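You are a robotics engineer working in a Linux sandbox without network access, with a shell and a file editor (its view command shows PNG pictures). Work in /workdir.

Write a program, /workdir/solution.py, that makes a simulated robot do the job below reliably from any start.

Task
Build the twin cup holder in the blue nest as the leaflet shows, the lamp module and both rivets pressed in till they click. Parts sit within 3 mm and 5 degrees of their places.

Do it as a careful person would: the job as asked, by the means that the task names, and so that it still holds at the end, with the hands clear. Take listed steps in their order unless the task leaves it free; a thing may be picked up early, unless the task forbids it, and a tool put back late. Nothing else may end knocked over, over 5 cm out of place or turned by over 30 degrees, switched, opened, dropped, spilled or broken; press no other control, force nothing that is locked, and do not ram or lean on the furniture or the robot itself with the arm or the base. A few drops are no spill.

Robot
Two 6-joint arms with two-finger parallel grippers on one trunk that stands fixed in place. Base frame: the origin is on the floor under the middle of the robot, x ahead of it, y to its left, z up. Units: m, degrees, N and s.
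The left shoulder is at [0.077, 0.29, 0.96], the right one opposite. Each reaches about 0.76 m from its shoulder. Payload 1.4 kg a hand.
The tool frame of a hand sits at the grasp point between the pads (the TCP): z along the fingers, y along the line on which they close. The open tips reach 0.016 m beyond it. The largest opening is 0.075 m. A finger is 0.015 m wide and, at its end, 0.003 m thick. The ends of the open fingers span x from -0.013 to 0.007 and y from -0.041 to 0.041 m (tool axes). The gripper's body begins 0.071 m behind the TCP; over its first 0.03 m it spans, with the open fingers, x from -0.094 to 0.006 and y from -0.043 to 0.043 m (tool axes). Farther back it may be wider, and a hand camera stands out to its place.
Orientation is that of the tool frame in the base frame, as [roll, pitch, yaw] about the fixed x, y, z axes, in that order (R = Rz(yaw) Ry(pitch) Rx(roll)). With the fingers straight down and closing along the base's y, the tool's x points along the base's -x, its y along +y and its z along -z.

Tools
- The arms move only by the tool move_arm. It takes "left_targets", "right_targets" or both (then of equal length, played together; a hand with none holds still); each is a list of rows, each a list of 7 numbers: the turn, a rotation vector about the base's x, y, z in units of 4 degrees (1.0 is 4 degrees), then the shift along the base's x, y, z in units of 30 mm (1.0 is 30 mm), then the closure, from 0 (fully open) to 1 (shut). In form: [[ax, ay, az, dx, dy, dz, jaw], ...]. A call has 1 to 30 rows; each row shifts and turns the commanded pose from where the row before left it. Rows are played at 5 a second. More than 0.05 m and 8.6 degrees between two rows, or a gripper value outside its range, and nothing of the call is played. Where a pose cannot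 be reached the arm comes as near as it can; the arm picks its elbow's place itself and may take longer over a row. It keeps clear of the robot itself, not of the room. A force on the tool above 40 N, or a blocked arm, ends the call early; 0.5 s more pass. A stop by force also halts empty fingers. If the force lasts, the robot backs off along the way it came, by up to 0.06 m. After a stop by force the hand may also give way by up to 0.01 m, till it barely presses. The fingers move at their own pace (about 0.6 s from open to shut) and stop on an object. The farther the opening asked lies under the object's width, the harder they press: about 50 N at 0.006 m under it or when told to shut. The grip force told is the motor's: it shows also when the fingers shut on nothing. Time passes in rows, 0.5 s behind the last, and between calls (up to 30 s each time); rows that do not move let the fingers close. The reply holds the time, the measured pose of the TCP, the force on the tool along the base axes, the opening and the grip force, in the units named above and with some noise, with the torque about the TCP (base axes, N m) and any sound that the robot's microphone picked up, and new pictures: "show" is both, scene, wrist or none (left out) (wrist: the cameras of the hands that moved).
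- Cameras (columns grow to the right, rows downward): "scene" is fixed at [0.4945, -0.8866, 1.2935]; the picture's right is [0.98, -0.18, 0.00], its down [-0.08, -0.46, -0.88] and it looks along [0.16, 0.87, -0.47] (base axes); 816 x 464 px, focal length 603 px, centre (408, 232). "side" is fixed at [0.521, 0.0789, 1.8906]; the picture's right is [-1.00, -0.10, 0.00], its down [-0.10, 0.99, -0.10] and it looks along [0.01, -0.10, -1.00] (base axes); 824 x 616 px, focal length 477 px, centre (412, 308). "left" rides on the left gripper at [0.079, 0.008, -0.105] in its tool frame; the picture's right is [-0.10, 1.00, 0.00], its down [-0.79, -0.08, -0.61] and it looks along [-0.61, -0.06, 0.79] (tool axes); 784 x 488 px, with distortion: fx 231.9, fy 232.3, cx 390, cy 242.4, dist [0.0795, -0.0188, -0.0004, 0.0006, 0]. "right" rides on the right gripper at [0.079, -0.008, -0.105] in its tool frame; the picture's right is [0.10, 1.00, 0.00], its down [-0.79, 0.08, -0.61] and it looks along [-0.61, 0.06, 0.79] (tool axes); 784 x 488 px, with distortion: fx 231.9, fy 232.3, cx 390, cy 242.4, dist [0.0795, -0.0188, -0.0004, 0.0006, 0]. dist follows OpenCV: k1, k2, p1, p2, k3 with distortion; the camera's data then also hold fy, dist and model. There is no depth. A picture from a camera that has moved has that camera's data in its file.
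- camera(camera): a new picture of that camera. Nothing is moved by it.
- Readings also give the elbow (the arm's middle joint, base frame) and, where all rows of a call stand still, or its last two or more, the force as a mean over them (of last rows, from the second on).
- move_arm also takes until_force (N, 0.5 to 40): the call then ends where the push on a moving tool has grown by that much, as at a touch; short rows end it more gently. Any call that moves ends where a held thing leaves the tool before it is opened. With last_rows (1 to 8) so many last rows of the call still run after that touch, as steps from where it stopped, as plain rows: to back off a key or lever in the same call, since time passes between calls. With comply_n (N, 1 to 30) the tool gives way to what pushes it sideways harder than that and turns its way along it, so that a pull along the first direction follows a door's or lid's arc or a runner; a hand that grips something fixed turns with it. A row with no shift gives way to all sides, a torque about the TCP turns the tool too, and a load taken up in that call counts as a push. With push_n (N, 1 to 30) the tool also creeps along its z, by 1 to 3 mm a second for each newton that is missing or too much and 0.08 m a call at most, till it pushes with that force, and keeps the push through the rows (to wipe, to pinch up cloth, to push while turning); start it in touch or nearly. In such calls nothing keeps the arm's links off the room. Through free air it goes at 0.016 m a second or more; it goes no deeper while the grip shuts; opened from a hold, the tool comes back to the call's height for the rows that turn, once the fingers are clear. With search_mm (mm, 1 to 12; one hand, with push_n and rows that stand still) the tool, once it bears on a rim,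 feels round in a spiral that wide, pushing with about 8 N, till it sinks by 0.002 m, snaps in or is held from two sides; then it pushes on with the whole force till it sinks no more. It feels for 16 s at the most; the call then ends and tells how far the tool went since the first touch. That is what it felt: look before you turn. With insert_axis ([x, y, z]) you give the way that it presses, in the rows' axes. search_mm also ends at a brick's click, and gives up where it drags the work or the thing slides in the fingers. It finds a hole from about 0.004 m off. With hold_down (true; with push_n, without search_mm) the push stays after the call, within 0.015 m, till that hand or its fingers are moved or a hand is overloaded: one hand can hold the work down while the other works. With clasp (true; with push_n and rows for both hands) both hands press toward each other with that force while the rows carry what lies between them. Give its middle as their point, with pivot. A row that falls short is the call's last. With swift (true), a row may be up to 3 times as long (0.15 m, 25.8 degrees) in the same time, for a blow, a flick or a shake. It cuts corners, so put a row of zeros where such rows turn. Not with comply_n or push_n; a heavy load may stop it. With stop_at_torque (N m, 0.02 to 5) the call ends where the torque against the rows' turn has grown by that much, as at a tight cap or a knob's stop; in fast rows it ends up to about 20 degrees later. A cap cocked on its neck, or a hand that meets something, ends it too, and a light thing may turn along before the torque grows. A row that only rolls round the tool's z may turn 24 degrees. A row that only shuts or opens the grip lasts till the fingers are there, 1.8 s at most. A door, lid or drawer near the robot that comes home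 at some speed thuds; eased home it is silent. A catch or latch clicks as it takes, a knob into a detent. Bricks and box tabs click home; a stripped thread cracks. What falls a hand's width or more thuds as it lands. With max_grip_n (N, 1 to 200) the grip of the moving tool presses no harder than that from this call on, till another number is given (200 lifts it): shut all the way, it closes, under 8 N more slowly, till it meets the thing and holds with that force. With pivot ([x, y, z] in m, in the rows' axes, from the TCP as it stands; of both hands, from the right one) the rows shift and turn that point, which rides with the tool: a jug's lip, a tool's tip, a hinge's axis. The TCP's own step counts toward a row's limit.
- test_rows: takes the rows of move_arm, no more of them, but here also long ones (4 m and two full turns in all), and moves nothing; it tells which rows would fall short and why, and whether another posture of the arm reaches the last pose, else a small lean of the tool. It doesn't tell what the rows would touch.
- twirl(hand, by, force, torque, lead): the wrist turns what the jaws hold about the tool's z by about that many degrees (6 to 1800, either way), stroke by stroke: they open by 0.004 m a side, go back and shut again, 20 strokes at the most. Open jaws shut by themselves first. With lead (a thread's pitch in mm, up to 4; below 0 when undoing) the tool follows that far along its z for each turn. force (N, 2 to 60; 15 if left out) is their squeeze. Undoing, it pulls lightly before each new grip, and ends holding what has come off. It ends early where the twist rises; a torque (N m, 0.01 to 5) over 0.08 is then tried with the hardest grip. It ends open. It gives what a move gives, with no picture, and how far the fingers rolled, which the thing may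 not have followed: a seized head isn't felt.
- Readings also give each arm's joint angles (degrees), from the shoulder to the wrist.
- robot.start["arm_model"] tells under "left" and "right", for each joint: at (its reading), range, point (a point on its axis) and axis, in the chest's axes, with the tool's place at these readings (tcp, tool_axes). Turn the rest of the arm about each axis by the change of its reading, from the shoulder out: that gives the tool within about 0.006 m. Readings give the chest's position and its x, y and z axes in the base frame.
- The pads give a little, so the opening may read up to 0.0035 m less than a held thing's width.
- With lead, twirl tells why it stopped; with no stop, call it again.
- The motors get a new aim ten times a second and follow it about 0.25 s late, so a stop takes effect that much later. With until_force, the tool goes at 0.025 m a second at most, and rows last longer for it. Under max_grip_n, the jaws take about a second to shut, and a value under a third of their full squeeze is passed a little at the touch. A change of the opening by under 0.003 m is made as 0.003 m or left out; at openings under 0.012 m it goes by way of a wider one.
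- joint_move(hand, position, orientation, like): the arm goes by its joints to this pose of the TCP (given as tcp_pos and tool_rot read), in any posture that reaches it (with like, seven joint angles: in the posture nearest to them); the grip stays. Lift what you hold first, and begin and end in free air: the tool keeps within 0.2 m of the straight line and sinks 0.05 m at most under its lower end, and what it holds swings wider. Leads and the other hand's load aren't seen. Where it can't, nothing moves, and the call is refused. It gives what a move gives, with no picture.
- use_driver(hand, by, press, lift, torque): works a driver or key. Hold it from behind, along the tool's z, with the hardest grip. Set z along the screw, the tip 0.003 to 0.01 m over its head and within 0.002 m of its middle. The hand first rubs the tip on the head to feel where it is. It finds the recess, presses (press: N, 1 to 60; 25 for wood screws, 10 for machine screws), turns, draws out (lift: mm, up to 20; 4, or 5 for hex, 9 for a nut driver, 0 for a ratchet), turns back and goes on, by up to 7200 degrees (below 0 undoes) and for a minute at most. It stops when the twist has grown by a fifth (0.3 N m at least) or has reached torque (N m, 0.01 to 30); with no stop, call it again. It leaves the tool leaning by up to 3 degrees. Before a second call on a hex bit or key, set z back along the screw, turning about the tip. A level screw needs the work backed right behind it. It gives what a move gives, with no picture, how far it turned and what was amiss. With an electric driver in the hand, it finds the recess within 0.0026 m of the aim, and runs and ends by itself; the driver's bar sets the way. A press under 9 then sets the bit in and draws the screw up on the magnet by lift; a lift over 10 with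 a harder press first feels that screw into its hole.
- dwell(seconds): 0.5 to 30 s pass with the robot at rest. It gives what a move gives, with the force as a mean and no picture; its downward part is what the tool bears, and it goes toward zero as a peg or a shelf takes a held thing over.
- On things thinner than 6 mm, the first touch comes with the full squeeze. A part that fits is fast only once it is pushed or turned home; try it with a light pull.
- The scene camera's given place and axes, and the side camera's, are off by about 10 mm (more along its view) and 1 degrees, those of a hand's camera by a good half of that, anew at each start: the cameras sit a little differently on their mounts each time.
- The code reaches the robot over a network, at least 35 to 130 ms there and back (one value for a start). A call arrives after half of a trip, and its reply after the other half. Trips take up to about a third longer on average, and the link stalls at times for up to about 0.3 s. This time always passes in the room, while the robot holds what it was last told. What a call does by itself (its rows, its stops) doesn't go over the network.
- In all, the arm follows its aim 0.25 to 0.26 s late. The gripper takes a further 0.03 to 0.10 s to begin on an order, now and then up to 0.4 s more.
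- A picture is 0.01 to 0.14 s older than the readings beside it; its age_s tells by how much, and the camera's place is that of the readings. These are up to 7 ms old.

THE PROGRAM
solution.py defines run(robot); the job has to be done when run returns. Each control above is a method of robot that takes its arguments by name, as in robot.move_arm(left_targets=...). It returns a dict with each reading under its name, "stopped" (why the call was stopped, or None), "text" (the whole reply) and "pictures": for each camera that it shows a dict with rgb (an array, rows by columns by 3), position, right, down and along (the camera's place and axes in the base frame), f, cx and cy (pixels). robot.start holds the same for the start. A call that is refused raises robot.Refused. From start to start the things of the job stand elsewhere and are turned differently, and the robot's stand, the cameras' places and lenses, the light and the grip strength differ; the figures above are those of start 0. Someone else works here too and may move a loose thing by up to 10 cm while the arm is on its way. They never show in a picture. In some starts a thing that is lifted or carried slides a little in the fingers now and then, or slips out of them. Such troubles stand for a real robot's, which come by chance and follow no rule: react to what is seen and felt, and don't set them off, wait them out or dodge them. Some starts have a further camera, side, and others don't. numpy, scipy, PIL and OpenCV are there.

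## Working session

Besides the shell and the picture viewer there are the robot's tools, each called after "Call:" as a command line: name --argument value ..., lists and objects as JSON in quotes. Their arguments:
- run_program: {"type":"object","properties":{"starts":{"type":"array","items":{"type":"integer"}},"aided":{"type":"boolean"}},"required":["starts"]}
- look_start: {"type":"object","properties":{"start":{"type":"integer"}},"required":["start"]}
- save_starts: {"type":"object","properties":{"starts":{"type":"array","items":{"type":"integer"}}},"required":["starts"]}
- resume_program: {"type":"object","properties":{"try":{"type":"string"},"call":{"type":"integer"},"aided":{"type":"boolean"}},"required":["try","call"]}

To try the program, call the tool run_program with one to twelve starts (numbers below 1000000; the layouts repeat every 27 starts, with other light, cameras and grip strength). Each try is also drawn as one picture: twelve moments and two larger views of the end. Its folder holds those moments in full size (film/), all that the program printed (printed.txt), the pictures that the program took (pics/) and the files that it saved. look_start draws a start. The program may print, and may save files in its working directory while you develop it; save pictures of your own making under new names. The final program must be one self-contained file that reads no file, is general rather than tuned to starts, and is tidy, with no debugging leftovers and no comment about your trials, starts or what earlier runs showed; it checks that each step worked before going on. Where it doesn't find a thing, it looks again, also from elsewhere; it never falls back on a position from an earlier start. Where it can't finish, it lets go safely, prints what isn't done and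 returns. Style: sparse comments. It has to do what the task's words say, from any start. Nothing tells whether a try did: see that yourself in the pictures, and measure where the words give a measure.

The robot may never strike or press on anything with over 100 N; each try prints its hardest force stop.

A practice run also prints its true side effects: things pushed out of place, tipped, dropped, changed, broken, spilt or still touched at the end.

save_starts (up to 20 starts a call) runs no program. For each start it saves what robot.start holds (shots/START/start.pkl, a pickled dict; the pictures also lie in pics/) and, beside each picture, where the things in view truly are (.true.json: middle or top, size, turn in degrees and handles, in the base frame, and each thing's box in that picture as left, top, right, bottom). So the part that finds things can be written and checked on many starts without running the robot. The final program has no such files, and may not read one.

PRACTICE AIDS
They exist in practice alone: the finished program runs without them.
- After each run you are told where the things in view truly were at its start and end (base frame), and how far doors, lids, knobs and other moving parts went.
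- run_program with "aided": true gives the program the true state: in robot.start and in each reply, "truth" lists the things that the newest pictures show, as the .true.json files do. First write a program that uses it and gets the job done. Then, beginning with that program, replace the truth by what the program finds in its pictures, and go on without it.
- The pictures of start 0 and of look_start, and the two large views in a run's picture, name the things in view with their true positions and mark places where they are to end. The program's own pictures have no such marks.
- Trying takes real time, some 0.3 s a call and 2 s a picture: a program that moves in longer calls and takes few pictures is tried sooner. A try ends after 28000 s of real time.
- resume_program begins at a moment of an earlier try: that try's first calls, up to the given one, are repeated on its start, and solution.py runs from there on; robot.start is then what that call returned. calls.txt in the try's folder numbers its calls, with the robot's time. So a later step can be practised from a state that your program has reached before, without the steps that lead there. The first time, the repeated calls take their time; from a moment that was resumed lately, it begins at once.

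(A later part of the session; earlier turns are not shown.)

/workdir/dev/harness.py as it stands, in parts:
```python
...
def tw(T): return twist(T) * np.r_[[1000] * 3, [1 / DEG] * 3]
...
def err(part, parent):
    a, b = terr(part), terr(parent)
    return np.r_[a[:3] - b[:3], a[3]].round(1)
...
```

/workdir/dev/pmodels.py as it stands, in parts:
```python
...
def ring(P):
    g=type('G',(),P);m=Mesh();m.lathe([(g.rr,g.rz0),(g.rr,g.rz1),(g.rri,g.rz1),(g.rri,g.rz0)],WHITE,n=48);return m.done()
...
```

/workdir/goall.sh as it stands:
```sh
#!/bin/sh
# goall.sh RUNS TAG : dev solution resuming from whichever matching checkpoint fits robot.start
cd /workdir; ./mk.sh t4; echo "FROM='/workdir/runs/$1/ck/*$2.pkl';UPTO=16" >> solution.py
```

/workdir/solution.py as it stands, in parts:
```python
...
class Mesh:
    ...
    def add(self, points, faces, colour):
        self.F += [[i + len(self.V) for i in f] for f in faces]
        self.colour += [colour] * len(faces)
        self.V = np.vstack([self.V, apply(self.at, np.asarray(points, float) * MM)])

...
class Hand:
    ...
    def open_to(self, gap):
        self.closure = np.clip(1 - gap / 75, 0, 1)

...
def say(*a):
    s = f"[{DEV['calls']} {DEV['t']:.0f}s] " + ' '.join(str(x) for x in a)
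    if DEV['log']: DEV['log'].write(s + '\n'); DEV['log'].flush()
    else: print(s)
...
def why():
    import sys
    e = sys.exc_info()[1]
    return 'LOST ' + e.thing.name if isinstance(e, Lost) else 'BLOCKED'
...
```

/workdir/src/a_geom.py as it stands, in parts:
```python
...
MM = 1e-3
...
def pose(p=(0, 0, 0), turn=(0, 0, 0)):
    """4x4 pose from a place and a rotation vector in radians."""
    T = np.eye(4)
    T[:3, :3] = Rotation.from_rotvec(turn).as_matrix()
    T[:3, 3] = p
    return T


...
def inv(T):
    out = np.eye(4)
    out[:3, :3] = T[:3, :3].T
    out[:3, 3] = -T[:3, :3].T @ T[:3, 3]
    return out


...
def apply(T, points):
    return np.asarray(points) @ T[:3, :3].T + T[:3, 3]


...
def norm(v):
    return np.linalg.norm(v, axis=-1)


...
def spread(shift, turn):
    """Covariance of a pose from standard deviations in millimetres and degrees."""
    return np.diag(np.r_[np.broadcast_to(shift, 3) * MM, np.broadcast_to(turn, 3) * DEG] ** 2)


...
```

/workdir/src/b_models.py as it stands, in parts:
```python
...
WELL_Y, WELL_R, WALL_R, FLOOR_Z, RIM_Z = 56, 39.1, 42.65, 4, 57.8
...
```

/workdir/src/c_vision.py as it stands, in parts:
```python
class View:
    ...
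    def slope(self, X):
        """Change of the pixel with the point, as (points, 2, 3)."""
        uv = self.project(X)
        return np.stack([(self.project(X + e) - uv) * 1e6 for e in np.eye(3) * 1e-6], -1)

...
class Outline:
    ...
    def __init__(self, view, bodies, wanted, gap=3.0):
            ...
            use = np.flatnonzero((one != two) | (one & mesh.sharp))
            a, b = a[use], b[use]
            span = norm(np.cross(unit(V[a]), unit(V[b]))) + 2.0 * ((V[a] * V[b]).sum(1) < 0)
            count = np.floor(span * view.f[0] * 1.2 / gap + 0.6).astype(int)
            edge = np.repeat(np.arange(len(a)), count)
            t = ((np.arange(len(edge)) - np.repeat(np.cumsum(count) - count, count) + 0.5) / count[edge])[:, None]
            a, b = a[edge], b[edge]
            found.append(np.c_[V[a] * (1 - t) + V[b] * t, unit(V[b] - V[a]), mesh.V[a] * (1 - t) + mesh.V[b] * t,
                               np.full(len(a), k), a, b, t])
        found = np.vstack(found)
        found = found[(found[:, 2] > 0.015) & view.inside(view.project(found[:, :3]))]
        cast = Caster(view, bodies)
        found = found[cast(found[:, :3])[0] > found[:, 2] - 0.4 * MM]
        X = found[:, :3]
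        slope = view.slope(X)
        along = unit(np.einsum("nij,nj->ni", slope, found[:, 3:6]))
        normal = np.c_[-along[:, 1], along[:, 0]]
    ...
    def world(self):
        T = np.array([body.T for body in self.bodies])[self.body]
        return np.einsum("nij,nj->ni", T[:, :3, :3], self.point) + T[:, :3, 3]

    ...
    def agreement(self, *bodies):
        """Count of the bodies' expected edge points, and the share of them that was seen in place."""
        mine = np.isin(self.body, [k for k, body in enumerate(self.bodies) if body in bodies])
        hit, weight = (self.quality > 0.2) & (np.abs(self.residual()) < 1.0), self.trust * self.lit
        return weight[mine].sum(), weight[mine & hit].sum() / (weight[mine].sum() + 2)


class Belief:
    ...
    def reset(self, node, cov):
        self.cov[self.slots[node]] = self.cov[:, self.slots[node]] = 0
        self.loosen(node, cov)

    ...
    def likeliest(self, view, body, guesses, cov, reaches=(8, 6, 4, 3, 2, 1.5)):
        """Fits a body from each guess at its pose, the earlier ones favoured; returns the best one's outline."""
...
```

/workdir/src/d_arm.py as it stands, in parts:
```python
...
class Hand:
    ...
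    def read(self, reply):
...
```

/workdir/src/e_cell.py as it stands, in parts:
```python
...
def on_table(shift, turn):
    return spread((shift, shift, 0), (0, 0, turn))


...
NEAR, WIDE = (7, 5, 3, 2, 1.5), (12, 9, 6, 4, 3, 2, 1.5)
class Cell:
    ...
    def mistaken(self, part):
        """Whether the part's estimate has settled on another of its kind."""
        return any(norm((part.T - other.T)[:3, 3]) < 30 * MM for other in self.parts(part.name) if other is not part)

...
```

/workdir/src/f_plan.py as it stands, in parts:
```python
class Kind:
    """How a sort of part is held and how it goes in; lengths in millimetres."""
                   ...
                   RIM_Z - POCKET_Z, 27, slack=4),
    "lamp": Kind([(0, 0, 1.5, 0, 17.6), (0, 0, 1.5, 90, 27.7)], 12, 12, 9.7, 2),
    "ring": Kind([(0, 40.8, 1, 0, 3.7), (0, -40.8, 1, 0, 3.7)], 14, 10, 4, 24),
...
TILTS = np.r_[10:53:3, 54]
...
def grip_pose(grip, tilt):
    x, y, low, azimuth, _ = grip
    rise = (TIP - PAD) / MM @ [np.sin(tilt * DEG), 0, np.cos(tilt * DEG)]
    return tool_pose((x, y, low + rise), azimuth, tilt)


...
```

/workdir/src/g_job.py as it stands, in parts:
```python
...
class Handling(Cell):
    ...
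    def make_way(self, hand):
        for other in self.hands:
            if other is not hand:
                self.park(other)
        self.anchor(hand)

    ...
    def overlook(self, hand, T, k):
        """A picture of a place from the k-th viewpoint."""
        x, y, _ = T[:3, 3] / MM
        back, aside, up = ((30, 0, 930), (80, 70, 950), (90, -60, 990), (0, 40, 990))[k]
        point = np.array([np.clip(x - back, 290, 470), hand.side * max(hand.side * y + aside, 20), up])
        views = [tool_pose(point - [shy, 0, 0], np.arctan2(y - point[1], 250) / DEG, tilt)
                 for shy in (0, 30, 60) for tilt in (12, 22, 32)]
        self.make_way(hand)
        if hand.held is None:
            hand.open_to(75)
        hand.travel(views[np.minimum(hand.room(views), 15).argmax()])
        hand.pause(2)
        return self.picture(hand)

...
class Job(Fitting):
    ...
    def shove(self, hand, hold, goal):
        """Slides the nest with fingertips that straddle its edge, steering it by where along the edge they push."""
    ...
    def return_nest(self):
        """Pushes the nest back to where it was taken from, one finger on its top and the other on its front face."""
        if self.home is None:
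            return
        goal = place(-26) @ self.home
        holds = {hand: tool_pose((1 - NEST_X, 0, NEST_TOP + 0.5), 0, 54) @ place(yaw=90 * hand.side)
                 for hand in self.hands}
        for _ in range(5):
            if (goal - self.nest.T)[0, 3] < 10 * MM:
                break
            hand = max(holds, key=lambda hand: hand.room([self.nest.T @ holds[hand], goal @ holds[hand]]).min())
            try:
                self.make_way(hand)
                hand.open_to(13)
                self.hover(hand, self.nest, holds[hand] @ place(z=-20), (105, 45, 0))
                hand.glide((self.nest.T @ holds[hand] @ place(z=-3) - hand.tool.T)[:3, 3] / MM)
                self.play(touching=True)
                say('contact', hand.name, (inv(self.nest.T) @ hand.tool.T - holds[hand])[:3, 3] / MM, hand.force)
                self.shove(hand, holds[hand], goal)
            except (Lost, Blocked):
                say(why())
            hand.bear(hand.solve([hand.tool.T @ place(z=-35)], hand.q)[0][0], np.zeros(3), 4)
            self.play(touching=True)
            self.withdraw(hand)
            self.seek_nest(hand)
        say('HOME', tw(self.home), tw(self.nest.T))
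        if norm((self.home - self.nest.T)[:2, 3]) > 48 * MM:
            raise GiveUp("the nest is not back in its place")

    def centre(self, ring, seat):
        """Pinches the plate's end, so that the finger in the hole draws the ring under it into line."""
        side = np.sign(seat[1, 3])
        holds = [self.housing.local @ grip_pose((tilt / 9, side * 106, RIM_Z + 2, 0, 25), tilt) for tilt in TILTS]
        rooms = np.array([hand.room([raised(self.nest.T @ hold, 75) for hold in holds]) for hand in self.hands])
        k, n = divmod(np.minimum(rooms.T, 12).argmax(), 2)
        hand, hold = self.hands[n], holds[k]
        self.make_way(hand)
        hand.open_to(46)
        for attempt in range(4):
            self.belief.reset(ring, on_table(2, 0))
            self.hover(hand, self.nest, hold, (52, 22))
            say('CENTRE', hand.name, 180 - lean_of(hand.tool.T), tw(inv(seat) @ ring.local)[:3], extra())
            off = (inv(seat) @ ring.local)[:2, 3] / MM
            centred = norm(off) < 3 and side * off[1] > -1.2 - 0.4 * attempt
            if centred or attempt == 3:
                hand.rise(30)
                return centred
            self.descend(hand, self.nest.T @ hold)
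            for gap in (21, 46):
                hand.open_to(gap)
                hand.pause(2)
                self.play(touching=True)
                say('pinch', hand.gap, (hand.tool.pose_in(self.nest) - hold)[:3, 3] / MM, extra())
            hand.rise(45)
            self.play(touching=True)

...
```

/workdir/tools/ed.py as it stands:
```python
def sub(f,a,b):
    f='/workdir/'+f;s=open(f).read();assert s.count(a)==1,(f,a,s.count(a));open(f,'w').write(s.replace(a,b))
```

```bash
cd /workdir; cat dev/harness.py; cat dev/t4.py
```

```text
# ---- development harness
import json, os, pickle, time, io
np.set_printoptions(precision=2, suppress=True, linewidth=170)
DEV = dict(n=0, calls=0, t=0.0, robot=None, log=open('log.txt', 'w') if __name__ != 'offline' else None, save=True)
MESH = dict(tray=tray_mesh, nest=nest_mesh, housing=housing_mesh, mat=mat_mesh, finger=finger_mesh, lamp=lamp_mesh,
            ring=ring_mesh, plate=plate_mesh, rivet=rivet_mesh, palm=palm_mesh)
def say(*a):
    s = f"[{DEV['calls']} {DEV['t']:.0f}s] " + ' '.join(str(x) for x in a)
    if DEV['log']: DEV['log'].write(s + '\n'); DEV['log'].flush()
    else: print(s)
def tw(T): return twist(T) * np.r_[[1000] * 3, [1 / DEG] * 3]
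class Pk(pickle.Pickler):
    def persistent_id(s, o):
        if isinstance(o, type) and globals().get(o.__name__) is o and o.__module__ == __name__: return ('c', o.__name__)
        if isinstance(o, Mesh): return ('m', None)
        if o is DEV['robot'] and o is not None: return ('r', None)
class Upk(pickle.Unpickler):
    def persistent_load(s, p): return globals()[p[1]] if p[0] == 'c' else DEV['robot'] if p[0] == 'r' else 'mesh'
def dump(o, f):
    with open(f, 'wb') as h: Pk(h).dump(o)
def remesh(belief):
    made, k = {}, 0
    for b in belief.bodies:
        if b.name == 'jaw': b.mesh = jaw_mesh(1 - 2 * (k % 2)); k += 1
        elif b.name == 'tray': b.mesh = tray_mesh('tray' in made); made['tray'] = 1
        else: b.mesh = made.setdefault(b.name, None) or made.__setitem__(b.name, MESH[b.name]()) or made[b.name]
def undump(f): return Upk(open(f, 'rb')).load()
class Proxy:
    def __init__(s, r): s.r, s.start, s.Refused = r, r.start, r.Refused
    def __getattr__(s, name):
        def f(**k):
            o = getattr(s.r, name)(**k); DEV['calls'] += 1; DEV['t'] = o.get('time', DEV['t'])
            if 'truth' in o:
                DEV['truth'] = o['truth']
                if o['truth']: open('truth.txt', 'a').write(json.dumps([DEV['calls'], o['truth']]) + '\n')
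            if o.get('stopped'): say('STOPPED', o['stopped'])
            extra = [l for l in o.get('text', '').split('\n') if not l.startswith(('left_', 'right_', 'time', 'chest', 'left joints', 'right joints', 'stops so far')) and name != 'camera']
            if extra: say('TEXT', extra)
            DEV['last'] = o
            return o
        return f
def overlay(view, o, k=2):
    im = (255 * (view.rgb[:340, :, ::-1] / 255.) ** .6).astype(np.uint8)
    im = cv2.resize(im, None, fx=k, fy=k, interpolation=cv2.INTER_CUBIC)
    ok = (o.quality > 0.2) & (np.abs(o.residual()) < 1)
    for (u, v), q in zip(o.pixels(), ok):
        cv2.circle(im, (int((u + .5) * k * 16 - 8), int((v + .5) * k * 16 - 8)), 11, (0, 255, 0) if q else (0, 0, 255), -1, cv2.LINE_AA, 4)
    return im
_fuse = Belief.fuse
def fuse(s, view, wanted, *a, **k):
    t = time.process_time(); DEV['n'] += 1; n = DEV['n']
    before = {b: b.pose_in(view.node) for b in wanted}
    if DEV['save']:
        os.makedirs('fit', exist_ok=True)
        image, rgb = view.image, view.rgb; view.image = view.rgb = None; view.call = DEV['calls']
        dump((s, view, wanted, a, k), f'fit/{n:03d}.pkl'); view.image, view.rgb = image, rgb
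    o = _fuse(s, view, wanted, *a, **k)
    say('fit', n, '%.1fs' % (time.process_time() - t), ' '.join('%s:%d/%.2f/%.1f' % (b.name, *o.agreement(b), norm(tw(inv(before[b]) @ b.pose_in(view.node))[:3])) for b in wanted if o.agreement(b)[0] > 3))
    if DEV['save']: cv2.imwrite(f'fit/{n:03d}.jpg', overlay(view, o), [1, 88])
    return o
Belief.fuse = fuse
def truth(name): return [(t['centre'], t['yaw'] + 90, t['tilt']) for t in DEV.get('truth', []) if name in t['name']]
def checkpoint(job, tag):
    os.makedirs('ck', exist_ok=True); dump(job, f"ck/{DEV['calls']:03d}_{tag}.pkl"); say('CHECKPOINT', tag)
def resume(path):
    job = undump(path); remesh(job.belief); DEV['calls'] = int(os.path.basename(path).split('_')[0]); return job
def begin(robot):
    DEV['robot'] = Proxy(robot); DEV['truth'] = robot.start.get('truth', []); return DEV['robot']
def terr(b):
    c = apply(b.T, (b.mesh.V.min(0) + b.mesh.V.max(0)) / 2)
    ts = [t for t in DEV.get('truth') or [] if b.name in t['name']]
    if not ts: return np.full(4, np.nan)
    t = min(ts, key=lambda t: norm(np.array(t['centre']) - c))
    return np.r_[(np.array(t['centre']) - c) / MM, t['tilt']]
def err(part, parent):
    a, b = terr(part), terr(parent)
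    return np.r_[a[:3] - b[:3], a[3]].round(1)
def why():
    import sys
    e = sys.exc_info()[1]
    return 'LOST ' + e.thing.name if isinstance(e, Lost) else 'BLOCKED'
def relp(name):
    t=DEV.get('truth') or []
    h=[x for x in t if 'housing' in x['name']]
    if not h: return []
    h=h[0];a=np.radians(h['yaw']+90);R=np.array([[np.cos(a),np.sin(a),0],[-np.sin(a),np.cos(a),0],[0,0,1]])
    out=[np.r_[(R@(np.array(x['centre'])-h['centre'])*1000)[:2],x['yaw']-h['yaw']] for x in t if name in x['name']]
    return np.array(sorted([o for o in out if np.hypot(*o[:2])<120],key=lambda o:-o[1])).round(1).tolist()
def nestp():
    return [(x['centre'][:2],x['yaw']) for x in DEV.get('truth') or [] if 'nest' in x['name']]
def extra(): return str(relp('light ring'))+str(relp('well mat'))+str(nestp())
_run=run
def run(robot):
    global Job
    r=begin(robot)
    if FROM:
        def off(f):
            j=undump(f);return sum(norm(h.reading[:3,3]-robot.start[h.name+'_tcp_pos']) for h in j.hands)
        import glob
        c = resume(min(glob.glob(FROM),key=off))
        for hand in c.hands: hand.read(robot.start)
    else:
        c=Job(r)
    def build():
        if not FROM: c.survey();checkpoint(c,'survey')
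        if not c.fitted and (not FROM or "survey" in FROM):
            c.draw_nest();checkpoint(c,'drawn')
        for k,s in list(enumerate(c.steps()))[len(c.fitted):UPTO]:
            c.step(*s);checkpoint(c,f'{k}{s[1]}')
    if UPTO<16: return build()
    cls=Job
    class J:
        def __getattr__(s,n): return build if n=='build' else getattr(c,n)
    g=dict(globals());g['Job']=lambda r:J()
    type(_run)(_run.__code__,g)(r)
```

```bash
cd /workdir && cat tools/ed.py && python3 - <<'E'
exec(open('tools/ed.py').read())
sub('src/g_job.py', "grip_pose((tilt / 9, side * 106, RIM_Z + 2, 0, 25), tilt) for tilt in TILTS]", "grip_pose((tilt / 10 - 3.6, side * 106, RIM_Z + 2, 0, 25), tilt)\n                 for tilt in TILTS]")
sub('src/g_job.py', "            self.belief.reset(ring, on_table(2, 0))\n", "            ring.local = seat\n            self.belief.reset(ring, on_table(1.5, 0))\n")
sub('src/f_plan.py', '''"lamp": Kind([(0, 0, 1.5, 0, 17.6), (0, 0, 1.5, 90, 27.7)], 12, 12, 9.7, 2),''', '''"lamp": Kind([(0, 0, 1.5, 0, 17.6), (0, 0, 1.5, 90, 27.7), (0, 0, 1.5, -90, 27.7)], 12, 12, 9.7),''')
E
cat tools/endm.py; ls runs | tail -30; ls runs/040_start41 | head -20; cat runs/040_start41/printed.txt | head
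```

```text
def sub(f,a,b):
    f='/workdir/'+f;s=open(f).read();assert s.count(a)==1,(f,a,s.count(a));open(f,'w').write(s.replace(a,b))
import sys,glob,json,numpy as np,re
for d in sorted(glob.glob('/workdir/runs/'+sys.argv[1])):
    last={}
    rows=[json.loads(l) for l in open(d+'/truth.txt')]
    for c,t in rows[-12:]:
        h=[x for x in t if 'housing' in x['name']]
        if not h: continue
        h=h[0];a=np.radians(h['yaw']+90);R=np.array([[np.cos(a),np.sin(a),0],[-np.sin(a),np.cos(a),0],[0,0,1]])
        for x in t:
            p=R@(np.array(x['centre'])-h['centre'])*1000
            if np.hypot(*p[:2])<125 and x['name'] in('light ring','well mat'):
                s=np.sign(p[1]);last[x['name'][-4:]+('L' if s>0 else 'R')]=(round(p[0],1),round(s*p[1]-56,1),x['yaw']-h['yaw'])
    tl=[round(float(m)) for m in re.findall(r'CENTRE \w+ (\S+)',open(d+'/log.txt').read())]
    print(d[-11:],' '.join(f'{k}{v[:2] if "ring" in k else v}' for k,v in sorted(last.items())).replace('np.float64',''),tl)
034_start22
035_start22
036_start22
037_start1
037_start11
037_start12
037_start13
037_start16
037_start2
037_start21
037_start23
037_start26
037_start4
037_start7
037_start9
038_start12
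039_start12
040_start27
040_start29
040_start30
040_start34
040_start35
040_start37
040_start40
040_start41
040_start43
040_start45
040_start51
040_start52
041_start12
calls.txt
ck
film
film.png
fit
log.txt
pics
printed.txt
solution.py
truth.txt
The cup holder is built.
```

View /workdir/start0/pics/000_scene.png

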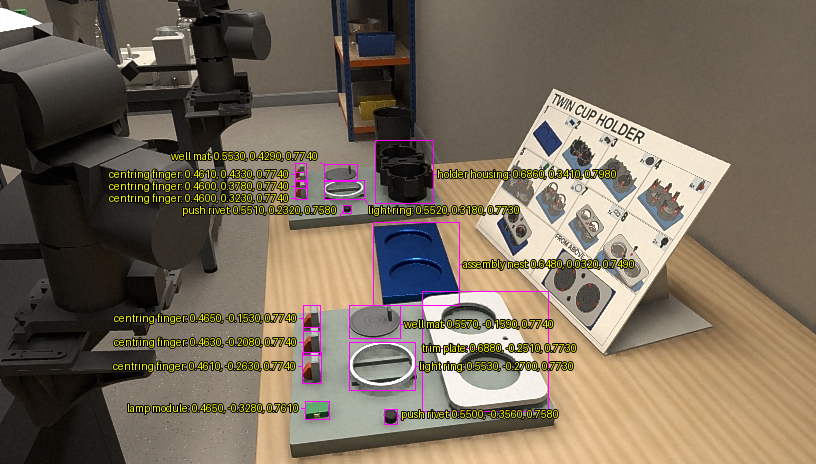

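```bash
cd /workdir && cat > tools/final.py <<'E'
"""Builds the final solution.py: the sources without their logging lines."""
import ast, glob, re, sys, builtins
text = ''.join(open(f).read() for f in sorted(glob.glob('/workdir/src/*.py')))
lines = [l for l in text.split('\n') if not l.strip().startswith('say(')]
text = '\n'.join(lines)
tree = ast.parse(text)
defined = set(dir(builtins))
for n in ast.walk(tree):
    if isinstance(n, (ast.FunctionDef, ast.ClassDef)): defined.add(n.name)
    elif isinstance(n, ast.Name) and isinstance(n.ctx, ast.Store): defined.add(n.id)
    elif isinstance(n, ast.arg): defined.add(n.arg)
    elif isinstance(n, ast.alias): defined.add((n.asname or n.name).split('.')[0])
    elif isinstance(n, ast.ExceptHandler) and n.name: defined.add(n.name)
used = {n.id for n in ast.walk(tree) if isinstance(n, ast.Name) and isinstance(n.ctx, ast.Load)}
attrs = {n.attr for n in ast.walk(tree) if isinstance(n, ast.Attribute) and isinstance(n.ctx, ast.Load)}
print('undefined', used - defined)
for f in ast.walk(tree):
    if isinstance(f, ast.FunctionDef):
        st = {n.id for n in ast.walk(f) if isinstance(n, ast.Name) and isinstance(n.ctx, ast.Store)} | {a.arg for a in f.args.args}
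        ld = {n.id for n in ast.walk(f) if isinstance(n, ast.Name) and isinstance(n.ctx, ast.Load)}
        if st - ld - {'_', 'self'}: print('unused in', f.name, st - ld - {'_', 'self'})
        if f.name not in used | attrs and not f.name.startswith('__') and f.name != 'run': print('unused function', f.name)
top = {n.id for s in tree.body if isinstance(s, ast.Assign) for n in ast.walk(s) if isinstance(n, ast.Name) and isinstance(n.ctx, ast.Store)}
print('unused globals', top - used)
print('unused attrs', {n.attr for n in ast.walk(tree) if isinstance(n, ast.Attribute) and isinstance(n.ctx, ast.Store)} - attrs)
print('long lines', [(k + 1, len(l)) for k, l in enumerate(lines) if len(l) > 120])
open(sys.argv[1] if len(sys.argv) > 1 else '/workdir/solution.py', 'w').write(text)
print(len(lines), 'lines')
E
python3 - <<'E'
exec(open('/workdir/tools/ed.py').read())
sub('src/g_job.py', '''            try:
                self.make_way(hand)
                hand.open_to(13)''', '''            with suppress(Lost, Blocked):
                self.make_way(hand)
                hand.open_to(13)''')
sub('src/g_job.py', '''                self.shove(hand, holds[hand], goal)
            except (Lost, Blocked):
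                say(why())
''', '''                self.shove(hand, holds[hand], goal)
''')
E
python3 tools/final.py /tmp/final.py; ./goall.sh '037*' 14rivet
```

```text
undefined set()
unused in seek {'count'}
unused globals set()
unused attrs {'source', 'force'}
long lines [(465, 121), (561, 126), (654, 121), (1257, 121)]
1665 lines
```

```bash
cd /workdir && grep -n "source\|\.force" src/*.py dev/harness.py dev/t4.py | cut -c1-150; for n in 465 561 654 1257; do sed -n ${n}p /tmp/final.py; done
```

```text
src/c_vision.py:118:        self.point, self.body, self.source = found[keep, 6:9], found[keep, 9].astype(int), found[keep, 10:]
src/d_arm.py:69:        self.gap, self.force = reply[self.name + "_finger_gap"] / MM, np.array(reply[self.name + "_ft_force"])
src/g_job.py:243:            say('press', force, hand.force, hand.last - hand.q, tw(inv(goal) @ hand.tool.T))
src/g_job.py:352:            say('slide', tw(here), force, hand.last - hand.q, tw(inv(here @ hold) @ hand.tool.T), hand.force)
src/g_job.py:433:                say('contact', hand.name, (inv(self.nest.T) @ hand.tool.T - holds[hand])[:3, 3] / MM, hand.force)
        push = np.einsum("ni,nij->nj", self.normal, self.view.slope(apply(inv(camera), self.world()))) @ camera[:3, :3].T
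            fit = np.tanh(4 * rise / (np.maximum(norm(after), norm(before)) + 20)) * np.abs(rise) / (norm(after - before) + 1)
        frames = [pose(chest + model["point"][k], Rotation.align_vectors([model["axis"][k]], [[0, 0, 1]])[0].as_rotvec())
            count, share = self.belief.likeliest(view, part, guesses, spread((5, 5, 3), (3, 3, 6)), WIDE).agreement(part)
```

```bash
cd /workdir && python3 - <<'E'
exec(open('/workdir/tools/ed.py').read())
sub('src/c_vision.py', "        self.point, self.body, self.source = found[keep, 6:9], found[keep, 9].astype(int), found[keep, 10:]\n", "        self.point, self.body = found[keep, 6:9], found[keep, 9].astype(int)\n")
sub('src/c_vision.py', "np.full(len(a), k), a, b, t])", "np.full(len(a), k)])")
sub('src/c_vision.py', '''        push = np.einsum("ni,nij->nj", self.normal, self.view.slope(apply(inv(camera), self.world()))) @ camera[:3, :3].T
''', '''        slope = self.view.slope(apply(inv(camera), self.world()))
        push = np.einsum("ni,nij->nj", self.normal, slope) @ camera[:3, :3].T
''')
sub('src/c_vision.py', '''            fit = np.tanh(4 * rise / (np.maximum(norm(after), norm(before)) + 20)) * np.abs(rise) / (norm(after - before) + 1)
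''', '''            level = np.maximum(norm(after), norm(before)) + 20
            fit = np.tanh(4 * rise / level) * np.abs(rise) / (norm(after - before) + 1)
''')
sub('src/d_arm.py', '''        frames = [pose(chest + model["point"][k], Rotation.align_vectors([model["axis"][k]], [[0, 0, 1]])[0].as_rotvec())
                  for k in self.joints]
''', '''        turns = [Rotation.align_vectors([model["axis"][k]], [[0, 0, 1]])[0].as_rotvec() for k in self.joints]
        frames = [pose(chest + model["point"][k], turn) for k, turn in zip(self.joints, turns)]
''')
sub('src/d_arm.py', '''        self.gap, self.force = reply[self.name + "_finger_gap"] / MM, np.array(reply[self.name + "_ft_force"])
''', '''        self.gap = reply[self.name + "_finger_gap"] / MM
''')
sub('src/g_job.py', '''            count, share = self.belief.likeliest(view, part, guesses, spread((5, 5, 3), (3, 3, 6)), WIDE).agreement(part)
            say('NOTE seek', part.name, count, share, tw(inv(last) @ part.T), 'ERR', err(part, self.nest))
            if share > 0.5 and not self.mistaken(part):
''', '''            outline = self.belief.likeliest(view, part, guesses, spread((5, 5, 3), (3, 3, 6)), WIDE)
            say('NOTE seek', part.name, *outline.agreement(part), tw(inv(last) @ part.T), 'ERR', err(part, self.nest))
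            if outline.agreement(part)[1] > 0.5 and not self.mistaken(part):
''')
s=open('src/g_job.py').read().replace('hand.force', "DEV['last'].get(hand.name + '_ft_force')"); open('src/g_job.py','w').write(s)
E
python3 tools/final.py /tmp/final.py; ./goall.sh '037*' 14rivet
```

```text
undefined set()
unused globals set()
unused attrs set()
long lines []
1667 lines
```

Call:
resume_program --try "037_start12" --call 242 --aided true

```text
start 12: the program ran to its end; ended at 735 s after 65 calls; force stops 0; side effects: none; picture: runs/042_start12/film.png
truly, at the start (base frame, m): assembly nest middle [0.692, 0.096, 0.749], turned -82.0 degrees; holder housing middle [0.685, 0.409, 0.798], turned -86.0 degrees; trim plate middle [0.69, -0.215, 0.773], turned -95.0 degrees; well mat middle [0.545, 0.485, 0.774], turned -86.0 degrees; light ring middle [0.553, 0.375, 0.773], turned -86.0 degrees; centring finger middle [0.453, 0.481, 0.774], turned -86.0 degrees; centring finger middle [0.457, 0.427, 0.774], turned -86.0 degrees; centring finger middle [0.461, 0.372, 0.774], turned -86.0 degrees; well mat middle [0.565, -0.116, 0.774], turned -95.0 degrees; light ring middle [0.555, -0.227, 0.773], turned -95.0 degrees; centring finger middle [0.473, -0.105, 0.774], turned -95.0 degrees; centring finger middle [0.468, -0.16, 0.774], turned -95.0 degrees; centring finger middle [0.463, -0.215, 0.774], turned -95.0 degrees; push rivet middle [0.56, 0.289, 0.758], turned -86.0 degrees; push rivet middle [0.547, -0.313, 0.758], turned -95.0 degrees; lamp module middle [0.464, -0.28, 0.761], turned -95.0 degrees
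truly, at the end (base frame, m): assembly nest middle [0.671, 0.087, 0.749], turned -97.0 degrees; holder housing middle [0.671, 0.087, 0.784], turned -96.0 degrees; trim plate middle [0.671, 0.087, 0.82], turned -96.0 degrees; well mat middle [0.676, 0.142, 0.764], turned -97.0 degrees; light ring middle [0.677, 0.142, 0.81], turned -95.0 degrees; centring finger middle [0.711, 0.117, 0.794], turned -126.0 degrees; centring finger middle [0.639, 0.125, 0.794], turned 115.0 degrees; centring finger middle [0.682, 0.184, 0.794], turned -6.0 degrees; light ring middle [0.665, 0.031, 0.81], turned -6.0 degrees; centring finger middle [0.631, 0.056, 0.794], turned 54.0 degrees; centring finger middle [0.704, 0.048, 0.794], turned -66.0 degrees; centring finger middle [0.661, -0.011, 0.794], turned 174.0 degrees; push rivet middle [0.709, 0.083, 0.821], turned -127.0 degrees; push rivet middle [0.633, 0.091, 0.821], turned -52.0 degrees; holder parts board middle [0.591, 0.402, 0.754], turned -86.0 degrees; holder parts board middle [0.597, -0.207, 0.754], turned -95.0 degrees
The cup holder is built.
```

```bash
cd /workdir && python3 tools/final.py && python3 -m py_compile solution.py && grep -c "say(" solution.py; mkdir -p old/c11 && cp src/*.py old/c11/ && cp solution.py old/c11/final_solution.txt
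```

```text
undefined set()
unused globals set()
unused attrs set()
long lines []
1667 lines
0
```

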